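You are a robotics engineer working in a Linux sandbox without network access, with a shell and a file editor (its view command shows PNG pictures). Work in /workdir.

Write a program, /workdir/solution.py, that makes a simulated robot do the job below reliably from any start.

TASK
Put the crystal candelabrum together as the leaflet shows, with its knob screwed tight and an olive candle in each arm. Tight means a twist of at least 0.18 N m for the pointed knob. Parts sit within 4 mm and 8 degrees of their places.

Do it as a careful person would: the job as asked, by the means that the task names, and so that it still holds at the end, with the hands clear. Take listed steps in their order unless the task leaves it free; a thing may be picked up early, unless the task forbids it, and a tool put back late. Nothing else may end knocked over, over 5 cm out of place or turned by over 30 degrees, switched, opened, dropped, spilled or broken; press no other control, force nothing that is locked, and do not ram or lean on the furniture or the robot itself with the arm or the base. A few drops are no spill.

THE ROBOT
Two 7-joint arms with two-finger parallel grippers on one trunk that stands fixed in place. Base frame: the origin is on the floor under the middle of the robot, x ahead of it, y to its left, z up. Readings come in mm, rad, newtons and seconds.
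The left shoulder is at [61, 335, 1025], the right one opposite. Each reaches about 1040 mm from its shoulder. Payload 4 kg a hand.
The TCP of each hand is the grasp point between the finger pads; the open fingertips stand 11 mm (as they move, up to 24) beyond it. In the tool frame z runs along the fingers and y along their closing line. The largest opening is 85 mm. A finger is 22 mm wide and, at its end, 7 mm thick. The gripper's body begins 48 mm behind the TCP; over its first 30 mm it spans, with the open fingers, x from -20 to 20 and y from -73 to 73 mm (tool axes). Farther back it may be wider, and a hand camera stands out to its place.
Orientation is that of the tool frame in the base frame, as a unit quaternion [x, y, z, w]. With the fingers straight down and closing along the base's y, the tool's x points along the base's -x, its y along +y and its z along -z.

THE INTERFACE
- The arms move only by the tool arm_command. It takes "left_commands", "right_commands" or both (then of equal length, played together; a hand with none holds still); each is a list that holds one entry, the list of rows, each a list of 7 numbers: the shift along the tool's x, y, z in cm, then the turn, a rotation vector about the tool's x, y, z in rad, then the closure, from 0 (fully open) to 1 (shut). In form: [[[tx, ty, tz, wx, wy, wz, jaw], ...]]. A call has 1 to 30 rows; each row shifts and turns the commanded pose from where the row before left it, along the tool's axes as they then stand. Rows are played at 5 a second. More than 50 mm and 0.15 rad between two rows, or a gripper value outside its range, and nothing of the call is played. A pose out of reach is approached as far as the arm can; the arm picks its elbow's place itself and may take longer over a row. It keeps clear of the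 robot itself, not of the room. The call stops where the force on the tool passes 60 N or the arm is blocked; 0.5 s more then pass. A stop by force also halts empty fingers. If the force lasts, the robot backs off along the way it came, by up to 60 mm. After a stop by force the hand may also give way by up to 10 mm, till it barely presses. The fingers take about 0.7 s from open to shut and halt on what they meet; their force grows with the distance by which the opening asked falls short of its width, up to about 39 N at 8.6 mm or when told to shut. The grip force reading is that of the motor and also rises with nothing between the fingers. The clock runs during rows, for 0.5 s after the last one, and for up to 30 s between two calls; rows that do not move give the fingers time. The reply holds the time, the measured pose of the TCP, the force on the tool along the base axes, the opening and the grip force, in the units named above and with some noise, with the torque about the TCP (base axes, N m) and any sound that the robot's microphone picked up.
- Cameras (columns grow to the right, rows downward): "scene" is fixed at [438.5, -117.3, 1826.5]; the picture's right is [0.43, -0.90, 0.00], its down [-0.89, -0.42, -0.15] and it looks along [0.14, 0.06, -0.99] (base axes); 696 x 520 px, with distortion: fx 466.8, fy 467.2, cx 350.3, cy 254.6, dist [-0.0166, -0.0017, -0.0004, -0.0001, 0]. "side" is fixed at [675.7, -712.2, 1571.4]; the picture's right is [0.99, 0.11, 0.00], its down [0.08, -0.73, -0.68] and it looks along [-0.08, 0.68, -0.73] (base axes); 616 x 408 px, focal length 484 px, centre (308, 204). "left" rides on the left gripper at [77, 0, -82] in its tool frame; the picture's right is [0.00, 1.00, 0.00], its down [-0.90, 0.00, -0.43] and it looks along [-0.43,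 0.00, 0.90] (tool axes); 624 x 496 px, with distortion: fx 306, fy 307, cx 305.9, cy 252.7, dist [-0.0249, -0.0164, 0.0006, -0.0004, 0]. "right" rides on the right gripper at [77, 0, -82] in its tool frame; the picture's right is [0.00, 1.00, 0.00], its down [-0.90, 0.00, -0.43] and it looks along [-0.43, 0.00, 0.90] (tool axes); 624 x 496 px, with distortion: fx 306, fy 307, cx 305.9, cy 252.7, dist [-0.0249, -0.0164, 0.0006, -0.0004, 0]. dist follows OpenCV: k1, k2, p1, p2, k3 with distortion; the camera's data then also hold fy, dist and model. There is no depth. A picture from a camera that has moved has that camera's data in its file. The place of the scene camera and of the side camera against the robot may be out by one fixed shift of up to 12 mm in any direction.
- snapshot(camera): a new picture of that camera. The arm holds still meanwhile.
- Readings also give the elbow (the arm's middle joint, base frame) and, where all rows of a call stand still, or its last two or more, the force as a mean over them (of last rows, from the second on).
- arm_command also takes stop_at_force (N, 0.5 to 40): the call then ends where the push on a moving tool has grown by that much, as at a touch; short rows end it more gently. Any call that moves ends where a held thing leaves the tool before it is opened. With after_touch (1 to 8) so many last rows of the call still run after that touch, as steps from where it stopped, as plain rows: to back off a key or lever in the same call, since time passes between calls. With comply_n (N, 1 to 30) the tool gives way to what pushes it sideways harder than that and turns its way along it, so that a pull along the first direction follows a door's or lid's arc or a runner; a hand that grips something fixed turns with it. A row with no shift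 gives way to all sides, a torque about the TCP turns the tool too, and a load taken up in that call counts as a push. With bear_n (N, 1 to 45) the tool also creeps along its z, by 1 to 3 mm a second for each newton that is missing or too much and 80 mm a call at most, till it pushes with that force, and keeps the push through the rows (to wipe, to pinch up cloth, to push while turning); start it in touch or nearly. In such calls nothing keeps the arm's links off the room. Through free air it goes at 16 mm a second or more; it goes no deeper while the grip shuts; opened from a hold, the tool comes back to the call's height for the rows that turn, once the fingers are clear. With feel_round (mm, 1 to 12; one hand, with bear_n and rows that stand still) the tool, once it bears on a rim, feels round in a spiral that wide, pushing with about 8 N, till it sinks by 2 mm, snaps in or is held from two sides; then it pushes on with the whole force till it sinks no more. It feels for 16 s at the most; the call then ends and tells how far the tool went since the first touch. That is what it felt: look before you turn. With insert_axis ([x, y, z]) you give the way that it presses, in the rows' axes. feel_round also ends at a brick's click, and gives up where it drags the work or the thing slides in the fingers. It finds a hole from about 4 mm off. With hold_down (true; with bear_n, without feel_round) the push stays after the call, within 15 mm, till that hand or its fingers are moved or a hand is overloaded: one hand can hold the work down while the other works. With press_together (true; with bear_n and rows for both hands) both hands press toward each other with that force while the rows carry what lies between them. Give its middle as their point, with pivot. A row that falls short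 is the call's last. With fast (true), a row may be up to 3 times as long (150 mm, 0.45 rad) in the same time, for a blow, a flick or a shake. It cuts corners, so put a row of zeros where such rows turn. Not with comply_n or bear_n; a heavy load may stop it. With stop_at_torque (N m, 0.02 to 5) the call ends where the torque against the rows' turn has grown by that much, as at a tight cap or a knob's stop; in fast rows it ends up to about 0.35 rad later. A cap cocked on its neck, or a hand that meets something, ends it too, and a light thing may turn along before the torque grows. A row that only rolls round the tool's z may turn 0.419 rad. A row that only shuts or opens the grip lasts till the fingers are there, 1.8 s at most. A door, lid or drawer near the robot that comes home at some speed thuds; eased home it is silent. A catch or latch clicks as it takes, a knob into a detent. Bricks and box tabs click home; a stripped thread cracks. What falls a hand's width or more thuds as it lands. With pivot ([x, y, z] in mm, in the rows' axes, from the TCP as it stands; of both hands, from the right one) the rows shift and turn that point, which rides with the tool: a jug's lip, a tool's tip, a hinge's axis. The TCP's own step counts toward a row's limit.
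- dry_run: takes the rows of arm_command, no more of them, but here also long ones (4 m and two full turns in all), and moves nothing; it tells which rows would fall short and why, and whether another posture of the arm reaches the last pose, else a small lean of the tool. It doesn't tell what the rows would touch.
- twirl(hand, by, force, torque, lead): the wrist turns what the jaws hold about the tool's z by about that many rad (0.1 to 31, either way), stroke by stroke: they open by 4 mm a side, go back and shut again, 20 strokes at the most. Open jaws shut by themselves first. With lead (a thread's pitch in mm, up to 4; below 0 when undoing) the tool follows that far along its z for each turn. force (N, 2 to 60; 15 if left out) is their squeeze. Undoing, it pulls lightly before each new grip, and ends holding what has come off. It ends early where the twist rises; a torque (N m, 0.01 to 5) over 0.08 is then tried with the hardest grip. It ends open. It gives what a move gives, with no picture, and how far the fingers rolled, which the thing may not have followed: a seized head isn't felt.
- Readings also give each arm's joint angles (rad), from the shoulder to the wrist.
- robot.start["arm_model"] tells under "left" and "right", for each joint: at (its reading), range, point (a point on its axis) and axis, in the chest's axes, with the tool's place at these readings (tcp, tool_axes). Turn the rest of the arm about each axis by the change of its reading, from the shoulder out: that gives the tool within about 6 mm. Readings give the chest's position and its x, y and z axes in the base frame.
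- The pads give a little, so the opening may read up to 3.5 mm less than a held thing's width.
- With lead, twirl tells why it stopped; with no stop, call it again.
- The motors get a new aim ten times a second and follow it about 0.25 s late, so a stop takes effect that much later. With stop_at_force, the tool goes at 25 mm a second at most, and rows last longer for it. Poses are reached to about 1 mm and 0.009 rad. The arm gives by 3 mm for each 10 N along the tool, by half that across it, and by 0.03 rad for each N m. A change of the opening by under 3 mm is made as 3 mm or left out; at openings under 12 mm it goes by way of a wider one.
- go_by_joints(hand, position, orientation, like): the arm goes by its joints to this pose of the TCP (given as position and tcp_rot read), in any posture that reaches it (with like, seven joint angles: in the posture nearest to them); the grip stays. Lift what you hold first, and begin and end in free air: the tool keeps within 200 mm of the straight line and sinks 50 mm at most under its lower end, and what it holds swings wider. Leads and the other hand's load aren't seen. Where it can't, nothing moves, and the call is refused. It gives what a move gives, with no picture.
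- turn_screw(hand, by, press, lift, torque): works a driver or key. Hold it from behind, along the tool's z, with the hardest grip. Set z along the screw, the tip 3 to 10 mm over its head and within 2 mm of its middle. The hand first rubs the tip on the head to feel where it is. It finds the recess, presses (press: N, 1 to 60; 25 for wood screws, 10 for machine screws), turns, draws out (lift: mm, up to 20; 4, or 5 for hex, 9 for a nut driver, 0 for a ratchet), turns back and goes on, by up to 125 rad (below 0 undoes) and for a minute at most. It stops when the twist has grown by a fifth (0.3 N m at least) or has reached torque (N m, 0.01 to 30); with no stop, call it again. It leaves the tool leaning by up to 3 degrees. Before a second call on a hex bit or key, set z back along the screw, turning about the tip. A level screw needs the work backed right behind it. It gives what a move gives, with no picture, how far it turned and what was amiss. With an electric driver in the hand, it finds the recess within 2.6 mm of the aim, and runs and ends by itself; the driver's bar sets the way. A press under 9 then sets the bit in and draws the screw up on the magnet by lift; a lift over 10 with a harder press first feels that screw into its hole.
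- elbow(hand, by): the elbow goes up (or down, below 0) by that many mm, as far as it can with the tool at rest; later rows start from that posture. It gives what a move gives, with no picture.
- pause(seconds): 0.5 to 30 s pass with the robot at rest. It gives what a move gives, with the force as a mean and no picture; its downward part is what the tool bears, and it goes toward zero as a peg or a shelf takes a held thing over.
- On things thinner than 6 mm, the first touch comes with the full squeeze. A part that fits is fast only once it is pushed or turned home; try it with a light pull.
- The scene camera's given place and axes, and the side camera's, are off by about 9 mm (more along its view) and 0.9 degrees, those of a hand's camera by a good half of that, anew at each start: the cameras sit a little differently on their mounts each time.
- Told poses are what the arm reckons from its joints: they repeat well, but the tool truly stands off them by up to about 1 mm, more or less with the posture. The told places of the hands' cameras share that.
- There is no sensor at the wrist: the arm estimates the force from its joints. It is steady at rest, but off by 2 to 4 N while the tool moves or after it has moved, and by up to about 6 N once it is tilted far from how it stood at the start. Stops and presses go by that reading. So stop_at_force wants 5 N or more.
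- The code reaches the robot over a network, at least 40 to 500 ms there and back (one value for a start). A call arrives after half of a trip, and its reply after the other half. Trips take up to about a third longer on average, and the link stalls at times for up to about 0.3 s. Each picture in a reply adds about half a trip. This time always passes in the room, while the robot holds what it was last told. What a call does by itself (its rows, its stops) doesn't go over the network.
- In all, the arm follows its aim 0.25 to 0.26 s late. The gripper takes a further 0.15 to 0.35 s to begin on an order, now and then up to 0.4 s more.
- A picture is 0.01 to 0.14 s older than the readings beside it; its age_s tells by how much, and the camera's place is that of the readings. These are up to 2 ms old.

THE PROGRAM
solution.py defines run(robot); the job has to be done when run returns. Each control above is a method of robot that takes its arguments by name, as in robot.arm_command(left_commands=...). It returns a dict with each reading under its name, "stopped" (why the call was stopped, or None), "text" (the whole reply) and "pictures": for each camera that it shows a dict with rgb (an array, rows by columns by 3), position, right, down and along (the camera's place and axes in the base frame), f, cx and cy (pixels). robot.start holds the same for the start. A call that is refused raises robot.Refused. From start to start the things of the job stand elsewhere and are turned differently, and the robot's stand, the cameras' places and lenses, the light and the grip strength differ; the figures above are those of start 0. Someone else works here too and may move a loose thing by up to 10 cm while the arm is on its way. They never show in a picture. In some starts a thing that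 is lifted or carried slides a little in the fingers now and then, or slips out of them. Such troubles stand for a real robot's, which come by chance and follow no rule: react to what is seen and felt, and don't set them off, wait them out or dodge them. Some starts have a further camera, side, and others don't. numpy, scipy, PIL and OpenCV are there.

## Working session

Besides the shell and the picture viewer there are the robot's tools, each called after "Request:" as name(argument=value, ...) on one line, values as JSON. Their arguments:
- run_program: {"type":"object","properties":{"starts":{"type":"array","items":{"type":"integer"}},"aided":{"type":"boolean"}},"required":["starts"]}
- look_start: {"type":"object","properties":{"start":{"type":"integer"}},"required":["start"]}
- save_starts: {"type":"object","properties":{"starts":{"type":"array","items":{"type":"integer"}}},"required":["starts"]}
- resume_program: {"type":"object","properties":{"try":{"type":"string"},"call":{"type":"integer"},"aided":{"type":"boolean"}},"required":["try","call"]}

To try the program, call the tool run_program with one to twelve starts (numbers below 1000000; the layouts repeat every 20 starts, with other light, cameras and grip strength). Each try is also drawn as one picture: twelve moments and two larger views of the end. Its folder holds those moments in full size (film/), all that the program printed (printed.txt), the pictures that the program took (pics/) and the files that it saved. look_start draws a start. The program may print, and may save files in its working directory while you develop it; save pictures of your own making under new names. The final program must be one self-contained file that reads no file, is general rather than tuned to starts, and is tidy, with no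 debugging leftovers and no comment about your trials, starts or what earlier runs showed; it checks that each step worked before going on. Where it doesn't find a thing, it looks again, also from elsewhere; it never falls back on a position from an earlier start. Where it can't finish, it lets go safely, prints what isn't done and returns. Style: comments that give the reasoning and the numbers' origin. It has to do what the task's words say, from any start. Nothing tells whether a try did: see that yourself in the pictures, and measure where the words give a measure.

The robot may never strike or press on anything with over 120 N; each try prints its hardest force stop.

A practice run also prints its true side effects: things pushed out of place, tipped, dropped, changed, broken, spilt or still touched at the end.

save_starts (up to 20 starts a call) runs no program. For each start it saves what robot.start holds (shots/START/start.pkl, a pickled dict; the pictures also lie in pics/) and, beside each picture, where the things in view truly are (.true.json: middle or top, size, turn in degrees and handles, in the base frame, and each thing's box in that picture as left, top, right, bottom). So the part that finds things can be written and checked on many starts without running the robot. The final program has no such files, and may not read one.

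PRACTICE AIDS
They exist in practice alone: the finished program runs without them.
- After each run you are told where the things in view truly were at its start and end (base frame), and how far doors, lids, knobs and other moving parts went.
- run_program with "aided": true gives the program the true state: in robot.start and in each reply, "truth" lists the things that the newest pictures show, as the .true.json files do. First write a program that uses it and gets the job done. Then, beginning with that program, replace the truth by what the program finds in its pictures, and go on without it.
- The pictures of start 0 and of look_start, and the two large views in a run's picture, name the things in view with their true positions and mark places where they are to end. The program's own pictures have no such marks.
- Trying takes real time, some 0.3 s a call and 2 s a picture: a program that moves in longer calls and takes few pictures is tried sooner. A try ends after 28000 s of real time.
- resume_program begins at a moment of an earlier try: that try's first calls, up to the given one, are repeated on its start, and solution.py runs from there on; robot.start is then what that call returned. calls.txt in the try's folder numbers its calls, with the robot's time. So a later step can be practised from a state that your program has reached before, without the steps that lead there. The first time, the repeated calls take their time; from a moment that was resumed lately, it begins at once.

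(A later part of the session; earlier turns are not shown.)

```bash
cd /workdir; wc -l src/*.py; cat my/build.sh; cat my/hook.py
```

```text
  393 src/a_core.py
   80 src/b_parts.py
  150 src/c_hand.py
  226 src/d_find.py
  109 src/e_plan.py
  116 src/f_bench.py
  406 src/g_job.py
 1480 total
#!/bin/bash
cd /workdir; if [ "$1" = final ]; then cat src/[a-z]_*.py > solution.py; else cat src/[a-z]_*.py my/hook.py "${@:2}" > solution.py; fi; python3 -c "import solution" && wc -l solution.py


# ---- practice logging
import sys, pickle, time as _time, traceback
np.set_printoptions(suppress=True, precision=1, linewidth=200)
LOG = open('log.txt', 'w'); REC = []; CALLS = []; ST = {'t': 0, 'n': 0, 'pic': 0, 'rep': None}
def log(*a): print('%4d %5.0f' % (ST['n'], ST['t']), *a, file=LOG, flush=True)
class Spy:
    def __init__(s, r): s.r = r; s.start = r.start; s.Refused = r.Refused; ST['t'] = r.start.get('time', 0)
    def __getattr__(s, name):
        def f(**kw):
            rep = getattr(s.r, name)(**kw); ST['n'] += 1; ST['t'] = rep.get('time', ST['t'])
            if name not in ('snapshot', 'dry_run'): ST['rep'] = rep
            CALLS.append((ST['n'], name, kw, {k: v for k, v in rep.items() if k != 'pictures'}))
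            if name == 'twirl' and 'fingers rolled' not in rep:
                log('NO KEY', list(rep)); rep['fingers rolled'] = float(rep['text'].split('fingers rolled:')[1].split()[0])
            if name == 'dry_run':
                if 'short' in rep['text']: log('   dry', rep['text'][:140])
            elif name != 'snapshot':
                extra = [l for l in rep['text'].split('\n') if not l.startswith(('left', 'right', 'time', 'chest', 'stopped', 'truth'))]
                if (rep['stopped'] and 'stop_at_force' not in kw) or extra: log('   !', name, rep['stopped'], str(extra)[:300])
            return rep
        return f
def _wrap(cls, name, after):
    old = getattr(cls, name)
    def new(self, *a, **k):
        t = _time.process_time(); out = old(self, *a, **k); after(self, out, _time.process_time() - t, *a, **k); return out
    setattr(cls, name, new)
def ang(T): return Rotation.from_matrix(T[:3, :3]).as_euler('ZYX', degrees=True)
def F(h): return np.array(ST['rep'][h.side + '_force'])
def j7(h): return round(np.degrees(ST['rep'][h.side + '_joint angles'][6]))
def _look(h, v, t):
    ST['pic'] += 1; ST['view'] = v
    REC.append(dict(n=ST['n'], side=h.side, tool=v.tool.copy(), gap=v.gap, mount=h.mount, told=h.told_mount, items=[], tag=''))
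    v.rec = REC[-1]
def note(tag, *items):
    REC[-1]['tag'] += tag + ' '; REC[-1]['items'] += [(n, T.copy()) for n, T in items]
def gname(g): return 'base' if g.shape is BASE else 'cup' if g.shape is CUP else 'hub'
_wrap(Hand, 'look', _look)
def _stock(b, out, t, fallen):
    log('stock %.1fs' % t, 'base', b.base[:3, 3], round(heading(b.base[:, 0]), 2), 'off', b.hands[0].offset, 'mat', b.mat.min(0), b.mat.max(0), 'missing', {k.name: b.missing(k) for k in KINDS if b.missing(k)})
    log('     ', '; '.join('%s %s %s s%.2f' % (x.kind.name, x.middle.round(), 'LYING' if x.at[2, 2] < .8 else '', x.score) for x in b.loose))
    for v in b.views: v.rec.update(tool=v.tool.copy(), mount=v.hand.mount, tag='survey', items=[(x.kind.name, x.at.copy()) for x in b.loose + b.placed] + [('base', b.base)])
_wrap(Bench, 'take_stock', _stock)
def _choose(j, c, t, things, seat, rise, period):
    if c: log('PLAN %.1fs' % t, c.kind.name, c.hand.side, 'from', c.thing.middle.round(), c.hand.angles(c.thing.at @ c.plan.grasp), 'to', seat[:3, 3].round(), c.hand.angles(c.tool_over(seat, 0)))
    else: log('NO PLAN %.1fs' % t, things[0].kind.name)
_wrap(Job, 'choose', _choose)
_ll = locate_loose
def locate_loose(views, kind, T, behind=(), within=6):
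    x = _ll(views, kind, T, behind, within)
    if len(behind) and sys._getframe(1).f_code.co_name == 'take': note('pre', (kind.name, x.at)); log('  pre d', x.at[:3, 3] - T[:3, 3], ang(x.at), 's%.2f' % x.score, 'j7', j7(views[0].hand))
    return x
_wrap(Carry, 'take', lambda c, o, t: log('  took gap', c.hand.gap, 'grip', ST['rep'][c.hand.side + '_gripper_force'], 'held', (c.held @ c.plan.grasp)[:3, 3]))
_sp, _sg = Carry.sight_part, Carry.sight_guide
def sight_part(c, v):
    p0 = c.part; out = _sp(c, v); v.rec['prior'] = p0
    log('  part d', c.part[:3, 3] - p0[:3, 3], ang(c.part @ inverse(p0)), 's%.2f' % edge_scores([v], c.kind.shape, c.part)[0], 'j7', j7(c.hand)); return out
def sight_guide(c, v, guide):
    g0 = guide.at; ST['guide'] = guide; _sg(c, v, guide); note('sight', (c.kind.name, c.part), (gname(guide), guide.at))
    log('  guide d', guide.at[:3, 3] - g0[:3, 3], guide.at[:3, 3], 'yaw %.1f' % heading(guide.at[:, 0]), 's%.2f' % ST['loc'][1])
Carry.sight_part, Carry.sight_guide = sight_part, sight_guide
_wrap(Carry, 'approach', lambda c, o, t, T: log('  aim', o, (c.part - T @ c.held)[:3, 3], ang(c.hand.at @ inverse(T))))
_wrap(Carry, 'lower', lambda c, o, t, seat, *a, **k: log('  lower', o, apply(inverse(seat), c.part[:3, 3]), 'F', F(c.hand)))
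_wrap(Carry, 'lay_down', lambda c, o, t, T: log('  laid', c.thing.middle))
_wrap(Hand, 'feel', lambda h, o, t, *a: log('  feel', h.at[:3, 3], F(h)))
_loc = locate
def locate(*a, **k):
    ST['loc'] = _loc(*a, **k); return ST['loc']
def _shows(j, o, t, views, thing):
    note('placed', (thing.kind.name, ST['loc'][0])); log('  shows', o, ST['loc'][0][:3, 3] - thing.at[:3, 3], 's%.2f' % (ST['loc'][1] / thing.kind.sharpness))
_wrap(Job, 'shows', _shows)
_wrap(Job, 'tighten', lambda j, o, t, k: log('  tight', j.bench.busy.at[:3, 3]))
_rescue = Job.rescue
def rescue(j):
    log('MISHAP', traceback.format_exc().strip().split('\n')[-1]); ST['mis'] = ST.get('mis', 0) + 1
    if ST['mis'] > ST.get('cap', 8): raise RuntimeError('too many mishaps')
    return _rescue(j)
Job.rescue = rescue
_fill = Job.fill
def fill(j, slot):
    with open('state_%03d.pkl' % ST['n'], 'wb') as f:
        b = j.bench; pickle.dump(dict(kind=slot.kind.name, base=b.base, mat=b.mat, hands=[(h.told_mount, h.mount, h.offset) for h in b.hands], busy=b.hands.index(b.busy),
            loose=[(x.kind.name, x.at) for x in b.loose], placed=[(x.kind.name, x.at) for x in b.placed], stands=[T for _, T in b.stands]), f)
    return _fill(j, slot)
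Job.fill = fill
_run = run
def run(robot):
    try: _run(Spy(robot))
    finally:
        pickle.dump(REC, open('rec.pkl', 'wb')); pickle.dump(CALLS, open('replies.pkl', 'wb')); log('end')
```

```bash
cd /workdir; cat src/a_core.py src/b_parts.py
```

```text
import heapq
import itertools
from dataclasses import dataclass
from functools import cache, cached_property

import cv2
import numpy as np
from scipy import ndimage
from scipy.spatial import ConvexHull
from scipy.spatial.transform import Rotation

UP = np.array([0.0, 0.0, 1.0])


# ---------------------------------------------------------------- poses (4 x 4, mm and degrees)

def pose(xyz=(0, 0, 0), yaw=0.0, pitch=0.0, roll=0.0):
    T = np.eye(4)
    T[:3, :3] = Rotation.from_euler("ZYX", [yaw, pitch, roll], degrees=True).as_matrix()
    T[:3, 3] = xyz
    return T


def step(d):
    """The small motion d: a shift d[:3] and a rotation vector d[3:]."""
    T = np.eye(4)
    T[:3, :3] = cv2.Rodrigues(np.radians(np.asarray(d[3:6], float)))[0]
    T[:3, 3] = d[:3]
    return T


def inverse(T):
    out = np.eye(4)
    out[:3, :3] = T[:3, :3].T
    out[:3, 3] = -T[:3, :3].T @ T[:3, 3]
    return out


def apply(T, points):
    return np.asarray(points, float) @ T[:3, :3].T + T[:3, 3]


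def shifted(T, by):
    T = T.copy()
    T[:3, 3] += by
    return T


def about(point, motion):
    """The same motion, but turning about this point."""
    return shifted(motion, point - motion[:3, :3] @ point)


def heading(vector):
    return np.degrees(np.arctan2(vector[1], vector[0]))


def angle_between(a, b):
    return np.degrees(np.arccos(np.clip(np.dot(a, b) / np.linalg.norm(a) / np.linalg.norm(b), -1, 1)))


def wrap(angle, period=360.0):
    return (angle + period / 2) % period - period / 2


def ramp(value, zero, one):
    return np.clip((value - zero) / (one - zero), 0, 1)


def lattice(*axes):
    return np.stack(np.meshgrid(*axes, indexing="ij"), -1)


def disc(radius):
    return cv2.getStructuringElement(cv2.MORPH_ELLIPSE, (2 * round(radius) + 1,) * 2)


# ---------------------------------------------------------------- shapes

def circle(radius, z, sides=24):
    a = np.arange(sides) * 2 * np.pi / sides
    return np.c_[radius * np.cos(a), radius * np.sin(a), np.full(sides, float(z))]


def lathe(*profile, sides=24):
    """Corners of a turned solid with the given (radius, height) outline."""
    return np.vstack([circle(r, z, sides) for r, z in profile])


def box(xs, ys, zs):
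    return np.array(list(itertools.product(xs, ys, zs)), float)


def oblong(x, y, half_x, half_y, z):
    return np.array([[x + a * half_x, y + b * half_y, z] for a, b in ((-1, -1), (1, -1), (1, 1), (-1, 1))])


def tube(path, radius):
    """One solid for each stretch of a bent rod that runs through these (x, z)."""
    ball = lathe(*[(radius * np.cos(a), radius * np.sin(a)) for a in np.radians([-80, -50, -17, 17, 50, 80])], sides=10)
    return [np.vstack([ball + (a[0], 0, a[1]), ball + (b[0], 0, b[1])]) for a, b in zip(path, path[1:])]


class Shape:
    """A union of convex solids, with points along every edge that a picture may show.

    `lines` are closed outlines on upward faces, such as the mouths of holes. With a `colour`, only edges of that
    colour are taken for its own."""

    def __init__(self, solids, lines=(), spacing=2.0, colour=None):
        self.solids, self.colour = [np.asarray(s, float) for s in solids], colour
        self.corners = np.vstack(self.solids)
        hulls = [ConvexHull(s) for s in self.solids]
        self.faces = [np.unique(h.equations.round(4), axis=0) for h in hulls]
        rows = []

        def add(a, b, n1, n2, sharp, own=None):
            count = max(1, round(np.linalg.norm(b - a) / spacing))
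            points = a + (b - a) * ((np.arange(count) + 0.5) / count)[:, None]
            if own is not None:  # an edge that runs into another of the solids is no edge
                sides = [self.depth(points + 0.3 * u - 0.05 * v, skip=own) for u, v in ((n1, n2), (n2, n1))]
                points = points[np.maximum(*sides) < 0]
            rows.extend([*p, *(b - a) / np.linalg.norm(b - a), *n1, *n2, sharp] for p in points)

        for own, hull in enumerate(hulls):
            normals = hull.equations[:, :3]
            for i, (triangle, neighbours) in enumerate(zip(hull.simplices, hull.neighbors)):
                for k, j in enumerate(neighbours):
                    bend = normals[i] @ normals[j]
                    if i < j and bend < 0.9999:
                        add(*hull.points[np.delete(triangle, k)], normals[i], normals[j], bend < 0.6, own)
        for line in lines:
            for a, b in zip(line, np.roll(line, -1, axis=0)):
                add(a, b, UP, UP, True)
        rows = np.array(rows)
        self.points, self.tangents, self.n1, self.n2 = np.split(rows[:, :12], 4, axis=1)
        self.sharp = rows[:, 12] > 0

    @cached_property
    def filling(self):
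        """Points that fill the shape evenly."""
        low, high = self.corners.min(axis=0), self.corners.max(axis=0)
        pitch = np.prod(high - low) ** (1 / 3) / 9
        points = lattice(*[np.arange(a + pitch / 2, b, pitch) for a, b in zip(low, high)]).reshape(-1, 3)
        return points[self.depth(points) > 0]

    @cached_property
    def middle(self):
        return self.filling.mean(axis=0)

    def depth(self, points, skip=None):
        """How deep the points lie in the shape; outside, roughly minus their distance."""
        depth = np.full(len(points), -np.inf)
        for i, faces in enumerate(self.faces):
            if i != skip:
                depth = np.maximum(depth, -(points @ faces[:, :3].T + faces[:, 3]).max(axis=1))
        return depth

    def hides(self, eye, points):
        """Which lines of sight from the eye to the points pass through the shape."""
        hidden = np.zeros(len(points), bool)
        for faces in self.faces:
            height = faces[:, :3] @ eye + faces[:, 3] + 0.05
            rate = (points - eye) @ faces[:, :3].T
            with np.errstate(divide="ignore", invalid="ignore"):
                crossing = -height / rate
            enter = np.where(rate < 0, crossing, 0).max(axis=1)
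            leave = np.where(rate > 0, crossing, 1).min(axis=1)
            hidden |= enter < np.minimum(leave, 0.999)
        return hidden

    def edges(self, eye):
        """Points and tangents of the outline and of the sharp edges that face the eye."""
        sight = eye - self.points
        a, b = (np.einsum("ij,ij->i", n, sight) > 0 for n in (self.n1, self.n2))
        shown = np.flatnonzero((a != b) | (a & self.sharp))
        if len(self.solids) > 1:
            shown = shown[~self.hides(eye, self.points[shown])]
        return self.points[shown], self.tangents[shown]


# ---------------------------------------------------------------- the gripper

FULL_GAP = 85.3


def fingertip(gap):
    """How far the fingertips stand beyond the TCP: they swing on links, from 11 mm to 24.4 mm."""
    return np.interp(gap, [0, 21, 31, 42, 53, 64, 75, FULL_GAP], [24.4, 24.3, 23.6, 22.4, 20.7, 18.3, 15.1, 11.0])


def finger_solids(gap):
    tip, inner = fingertip(gap), gap / 2
    solids = [box((-21, 21), (-45, 45), (-95, -47))]
    for s in (-1, 1):
        solids.append(box((-11, 11), (s * inner, s * (inner + 7.5)), (tip - 38, tip)))
        solids.append(np.vstack([box((-14, 14), (s * (inner + 0.5), s * (inner + 21)), (tip - 62, tip - 40)),
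                                 box((-14, 14), (s * (inner + 7), s * (inner + 14)), (tip - 34,))]))
        solids.append(np.vstack([box((-20, 20), (s * (inner + 12), s * (inner + 26)), (tip - 44,)),
                                 box((-20, 20), (s * 10, s * max(64, inner + 33)), (-80,))]))
    return solids


@cache
def gripper_points(gap):
    """Points all over the hand, 7 mm apart at most."""
    shape = Shape(finger_solids(gap) + [
        lathe((38, -230), (38, -100), sides=12),  # body
        box((-58, -35), (-18, 18), (-123, -85)),  # plug
        box((66, 98), (-16, 16), (-116, -84)),  # camera
        box((30, 82), (-16, 16), (-130, -100)),  # its bracket
        box((0, 80), (-50, 50), (-175, -140))], spacing=4)  # the white housing above it
    points = lattice(*[np.arange(a, b, 7.0) for a, b in zip(shape.corners.min(0), shape.corners.max(0))]).reshape(-1, 3)
    return np.vstack([shape.corners, shape.points, points[abs(shape.depth(points) - 3.5) <= 3.5]])


class PadSides:
    """The outlines of the pads' light sides, which face the camera: a ruler right where things are held."""

    colour = None

    def __init__(self, gap):
        near, far, ys = fingertip(gap) - 38.5, fingertip(gap) - 3.9, gap / 2 + np.array([1.65, 6.85])
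        rows = [(11, y, z, 0, 0, 1) for y in ys for z in np.arange(near + 1, far, 1.5)]
        rows += [(11, y, z, 0, 1, 0) for y in ys.mean() + np.array([-1.7, 0, 1.7]) for z in (near, far)]
        self.rows = np.vstack([rows, np.array(rows) * (1, -1, 1, 1, 1, 1)])

    def edges(self, eye):
        return self.rows[:, :3], self.rows[:, 3:]


# ---------------------------------------------------------------- pictures

FAINT = 4.0  # levels per pixel: a gentler slope is mostly grain or the mat's pattern
COLOURS = BRASS, OLIVE, GLASS, PALE, BLUE = range(5)  # wood counts as brass


def camera_pose(picture):
    T = np.eye(4)
    u, _, vt = np.linalg.svd(np.array([picture["right"], picture["down"], picture["along"]], float).T)
    T[:3, :3], T[:3, 3] = u @ vt, picture["position"]
    return T


def sample(image, uv):
    """Values of the image at the points uv (... x 2), interpolated."""
    flat = np.clip(uv, -9, 9999).reshape(-1, 2).astype(np.float32)
    grid = np.resize(flat, (len(flat) // 512 + 1, 512, 2))  # remap takes no long rows
    values = cv2.remap(image, grid, None, cv2.INTER_LINEAR, borderMode=cv2.BORDER_CONSTANT)
    return values.reshape(-1, *image.shape[2:])[:len(flat)].reshape(uv.shape[:-1] + image.shape[2:])


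class View:
    """One picture of a hand's camera, with the pose of the tool that took it."""

    def __init__(self, hand, picture):
        self.hand, self.gap = hand, hand.gap
        self.tool = camera_pose(picture) @ inverse(hand.told_mount)
        self.tool[:3, 3] = hand.at[:3, 3]
        self.focal = np.array([picture["f"], picture.get("fy", picture["f"])], float)
        self.centre = np.array([picture["cx"], picture["cy"]], float)
        self.distortion = np.array(picture.get("dist", [0] * 5), float)
        self.rgb = cv2.GaussianBlur(np.asarray(picture["rgb"], np.float32), (0, 0), 0.7)

    def forget(self):
        """Drops what was worked out with an older estimate of the camera's mount."""
        for name in ("free", "colours"):
            vars(self).pop(name, None)

    @property
    def camera(self):
        return self.tool @ self.hand.mount

    def pixels(self, q):
        """Picture positions of points in the camera's axes."""
        depth = np.maximum(q[..., 2], 1.0)
        x, y = q[..., 0] / depth, q[..., 1] / depth
        k1, k2, p1, p2, k3 = self.distortion
        r = np.minimum(x * x + y * y, 2.2)  # beyond the picture's corners the polynomial folds back
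        g = 1 + r * (k1 + r * (k2 + r * k3))
        u = x * g + 2 * p1 * x * y + p2 * (r + 2 * x * x)
        v = y * g + 2 * p2 * x * y + p1 * (r + 2 * y * y)
        return np.stack([u, v], -1) * self.focal + self.centre

    def project(self, points):
        return self.pixels(apply(inverse(self.camera), points))

    @cached_property
    def free(self):
        """1 where the picture is not filled by the hand's own fingers."""
        fingers = np.zeros(self.rgb.shape[:2], np.uint8)
        for solid in finger_solids(self.gap):
            outline = np.clip(self.pixels(apply(inverse(self.hand.mount), solid)), -3000, 3000)
            cv2.fillConvexPoly(fingers, cv2.convexHull(outline.round().astype(np.int32)), 1)
        fingers = cv2.dilate(fingers, disc(2 if self.hand.calibrated else 12))
        return np.pad(1 - fingers[4:-4, 4:-4], 4).astype(np.float32)

    @cached_property
    def tensor(self):
        """The products xx, xy and yy of the colour gradient."""
        gx, gy = (cv2.Sobel(self.rgb, cv2.CV_32F, *d, scale=1 / 8) for d in ((1, 0), (0, 1)))
        return np.stack([(gx * gx).sum(2), (gx * gy).sum(2), (gy * gy).sum(2)], -1)

    @cached_property
    def colours(self):
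        """How much each pixel looks like each of COLOURS, from 0 to 1.

        Logarithms of colour ratios hardly change with the light. Red to blue is -0.3 for the mat, 0.1 to 0.3 for
        plinth and table, and over 0.55 for wood, brass and wax; green to red is 0 for wax, -0.2 or less for the others.
        Glass has no colour: it shows as fine edges on the mat that belong to nothing else."""
        r, g, b = np.log(self.rgb + 4).transpose(2, 0, 1)
        brightness = self.rgb.mean(axis=2)
        yellow = ramp(r - b, 0.3, 0.5)
        olive = yellow * ramp(g - r, -0.13, -0.06) * ramp(brightness, 190, 150)
        pale = ramp(brightness, 90, 125) * (1 - yellow)
        opaque = cv2.dilate(np.maximum(cv2.erode(pale, disc(3)), cv2.erode(yellow, disc(1))), disc(7))
        glitter = ramp(np.sqrt(self.tensor[..., 0] + self.tensor[..., 2]) / (brightness + 20), 0.015, 0.06)
        maps = [yellow - olive, olive, glitter * (1 - opaque), pale, ramp(r - b, -0.03, -0.18)]
        return (np.dstack(maps) * self.free[..., None]).astype(np.float32)

    def edges(self, shape, T, behind=(), masked=True):
        """Visible edge points of a shape at T in the camera's axes, with their pixels, normals and weights.

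        `behind` lists what may stand in front of it, as (shape, pose in the base frame)."""
        points, tangents = shape.edges(inverse(T)[:3, 3])
        uv = self.pixels(apply(T, points))
        along = self.pixels(apply(T, points + tangents)) - uv
        length = np.linalg.norm(along, axis=1)
        depth = apply(T, points)[:, 2]
        weight = ramp(length * depth / self.focal[0], 0.1, 0.6)  # points crowd on an edge that is seen end-on
        shown = (weight > 0) & (depth > 20)
        if masked:
            shown &= sample(self.free, uv) > 0.5
        for other, at in behind:
            to_other = inverse(at) @ self.camera
            shown[shown] = ~other.hides(to_other[:3, 3], apply(to_other @ T, points[shown]))
        return points[shown], uv[shown], along[shown, ::-1] * (1, -1) / length[shown, None], weight[shown]

    def bounds(self, colour, uv, normals):
        """1 where this colour ends across the edges, down to 0.1 where it doesn't. No colour ends anywhere."""
        if colour is None:
            return 1.0
        tint = np.ascontiguousarray(self.colours[..., colour])
        return 0.1 + 0.9 * ramp(abs(sample(tint, uv + 2.5 * normals) - sample(tint, uv - 2.5 * normals)), 0, 0.3)

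    def nearest_edges(self, uv, normals, reach, colour):
        """Offsets along the normals to the best colour edge within reach (px), and its slope."""
        t = np.arange(-reach - 1, reach + 1.01, 0.5)
        across = uv[:, None] + normals[:, None] * t[:, None]
        profile = sample(self.rgb, across)
        slope = np.linalg.norm(profile[:, 2:] - profile[:, :-2], axis=2)
        left, mid, right = slope[:, :-2], slope[:, 1:-1], slope[:, 2:]
        strength = mid * ((mid >= left) & (mid > right)) * self.bounds(colour, across[:, 2:-2], normals[:, None])
        best = np.arange(len(uv)), (np.sqrt(strength) * np.exp(-0.5 * (t[2:-2] / reach) ** 2)).argmax(axis=1)
        left, mid, right = left[best], mid[best], right[best]
        offset = t[2:-2][best[1]] + 0.25 * (left - right) / np.minimum(left - 2 * mid + right, -1e-6)
        return np.clip(offset, -reach - 1, reach + 1), strength[best]

    def edge_match(self, uv, normals, colour):
        """From -1 to 1: how much more the picture changes across the edges than along them."""
        J = sample(self.tensor, uv)
        nx, ny = normals[..., 0], normals[..., 1]
        across = J[..., 0] * nx * nx + 2 * J[..., 1] * nx * ny + J[..., 2] * ny * ny
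        total = J[..., 0] + J[..., 2]
        return (2 * across - total) / (total + FAINT ** 2) * self.bounds(colour, uv, normals)


def fit_edges(items, spread, reaches):
    """Parameters x, each near 0 within its `spread`, that lay the shapes' edges on the pictures' edges.

    An item is (view, shape, x -> pose in the camera's axes, what hides it, whether the fingers do)."""
    spread = np.asarray(spread, float)
    x, free = np.zeros(len(spread)), np.flatnonzero(spread)
    for reach in reaches:
        errors, slopes, weights = [], [], []
        for view, shape, place, behind, masked in items:
            points, uv, normals, weight = view.edges(shape, place(x), behind, masked)
            if len(points):
                offset, strength = view.nearest_edges(uv, normals, reach, shape.colour)
                moved = [view.pixels(apply(place(x + 0.01 * e), points)) - uv for e in np.eye(len(x))[free]]
                errors.append(offset)
                slopes.append(np.einsum("kij,ij->ik", np.array(moved), normals) / 0.01)
                weights.append(weight * strength ** 2 / (strength ** 2 + FAINT ** 2))
        if not errors:
            break
        error, J, weight = np.concatenate(errors), np.vstack(slopes), np.concatenate(weights)
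        # Neighbouring points err together, so each counts as a measurement of 1 px only.
        prior, dx = spread[free] ** -2.0, np.zeros(len(free))
        for _ in range(5):
            w = weight / (1 + ((error - J @ dx) / max(0.5, reach / 3)) ** 2)
            dx = np.linalg.solve(J.T @ (J * w[:, None]) + np.diag(prior), J.T @ (w * error) - prior * x[free])
        x[free] += dx
    return x


# ---------------------------------------------------------------- the kit
# All sizes were measured in close pictures. Each part has its origin in the middle of its underside and z along
# its axis; the base's origin lies on the mat.

def lying(height, roll=0.0, pitch=90.0):
    """The pose of a part on its side, rolled so that one pair of its flats stands upright."""
    return pose((0, 0, height), pitch=pitch) @ pose(yaw=roll)


@dataclass(eq=False)
class Kind:
    name: str
    count: int
    shape: Shape
    colour: int
    sharpness: float  # its usual edge score in pictures; glass has the faintest edges
    period: float  # it looks the same when turned by this much about its axis
    flat: float  # direction across one pair of the faces that the pads can hold
    width: float  # finger gap with these faces held
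    opening: float  # finger gap for getting round it
    hold: tuple  # the point that goes between the pads
    floor: float  # the fingertips stay above this level of the part
    tilt: float  # the tool's tilt at which the camera sees best where the part goes
    travel: float  # how far it slides from first touch to its seat
    room: float  # by how much it may be off to the side and still go in
    laid: np.ndarray  # its pose over the mat as it is laid out
    fallen: tuple = ()  # its other poses of rest
    stand: Shape = None  # what holds it as it is laid out

    def rest(self, index):
        """One of its poses of rest, with its middle over the origin."""
        T = (self.laid, *self.fallen)[index]
        return shifted(T, -apply(T, self.shape.middle) * (1, 1, 0))


BASE = Shape([box((-55, 55), (-55, 55), (0, 18)), lathe((45, 18), (45, 19), (16, 36), sides=48),
              box((-4, 4), (-4, 4), (36, 145)), lathe((2.5, 145), (2.5, 158.5))], spacing=3)
BLOCK = Shape([lathe((17, 0), (17, 22), sides=12)])  # encloses a square wooden block at any turn
SLOT_RADIUS, CUP_RADIUS = 21.5, 65.0  # stem to slot, and tenon to cup
FLANGE, CUP_FLOOR, CUP_RIM = 46.0, 49.0, 71.0  # levels of an arm
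CUP_SOLIDS = [lathe((10.4, FLANGE), (10.4, CUP_RIM)), lathe((15, FLANGE - 2), (15, FLANGE))]
CUP = Shape(CUP_SOLIDS, [circle(6.7, CUP_RIM)], spacing=1.2)

LARGE_BEAD = Kind(
    "large bead", 1, Shape([lathe((15, 0), (24, 15), (24, 37), (15, 52), sides=8)]), GLASS, sharpness=0.4,
    period=45, flat=22.5, width=44.3, opening=66, hold=(0, 0, 27), floor=2, tilt=30, travel=122.5, room=2,
    laid=pose(), fallen=(lying(22.2, 22.5),))
SMALL_BEAD = Kind(
    "small bead", 1, Shape([lathe((10.4, 0), (16.5, 10.5), (16.5, 25.5), (10.4, 36), sides=8)]), GLASS, sharpness=0.4,
    period=45, flat=22.5, width=30.3, opening=52, hold=(0, 0, 18), floor=2, tilt=20, travel=48.5, room=2,
    laid=pose(), fallen=(lying(15.2, 22.5),))
HUB = Kind(
    "hub", 1, Shape([box((-29, 29), (-11, 11), (0, 22)), box((-11, 11), (-29, 29), (0, 22))],
                    [oblong(0, 0, 4.45, 4.45, 22)] + [oblong(s * SLOT_RADIUS, 0, 4.8, 2.7, 22) for s in (-1, 1)]
                    + [oblong(0, s * SLOT_RADIUS, 2.7, 4.8, 22) for s in (-1, 1)], spacing=1.5), BRASS, sharpness=0.7,
    period=90, flat=0, width=58, opening=76, hold=(0, 0, 12), floor=2, tilt=25, travel=70.5, room=1.5, laid=pose())
KNOB = Kind(
    "knob", 1, Shape([lathe((13.5, 0), (13.5, 16), (0.4, 36), sides=12)]), BRASS, sharpness=0.55,
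    period=30, flat=15, width=26.2, opening=46, hold=(0, 0, 12), floor=2.5, tilt=0, travel=6.5, room=1,
    laid=pose(), fallen=(lying(13.0, 15), lying(19.8, 15, 123)))
ARM = Kind(
    "arm", 4, Shape([solid + (CUP_RADIUS, 0, 0) for solid in CUP_SOLIDS]
                    + [box((-4.5, 4.5), (-2.5, 2.5), (0, 19.3)), box((-5.8, 5.8), (-4, 4), (19.3, 27.3))]
                    + tube([(0, 24.5), (14.5, 30.2), (21.7, 25.5), (39.4, 11.7), (53.9, 12), (64.7, 22.6),
                            (CUP_RADIUS, 41)], 3.4), [circle(6.7, CUP_RIM) + (CUP_RADIUS, 0, 0)]), BRASS, sharpness=0.7,
    period=360, flat=0, width=20.8, opening=42, hold=(CUP_RADIUS, 0, 58), floor=FLANGE + 2, tilt=10,
    travel=19.3, room=1, laid=pose((0, 0, 3.2), pitch=2.7),  # it sags by the play of its tenon
    fallen=tuple(pose((0, 0, 3), pitch=-8, roll=s * 86) for s in (-1, 1)), stand=BLOCK)
RING = Kind(
    "ring", 4, Shape([lathe((16.6, 0), (24.3, 7.5), (24.3, 10), sides=12)], [circle(11.9, 10, 12)]), GLASS,
    sharpness=0.33, period=30, flat=15, width=47.2, opening=66, hold=(0, 0, 5), floor=1.5, tilt=10,
    travel=CUP_RIM - FLANGE, room=1.5, laid=pose())
CANDLE = Kind(
    "candle", 4, Shape([lathe((6.5, 0), (6.5, 108), (1.8, 125), sides=48), lathe((0.7, 125), (0.7, 131), sides=8)],
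                       colour=OLIVE), OLIVE, sharpness=0.4,
    period=15, flat=0, width=12.9, opening=36, hold=(0, 0, 85), floor=30, tilt=12, travel=CUP_RIM - CUP_FLOOR, room=1,
    laid=pose(), fallen=(lying(6.5),), stand=BLOCK)
KINDS = (LARGE_BEAD, HUB, SMALL_BEAD, KNOB, ARM, RING, CANDLE)  # in the leaflet's order
```

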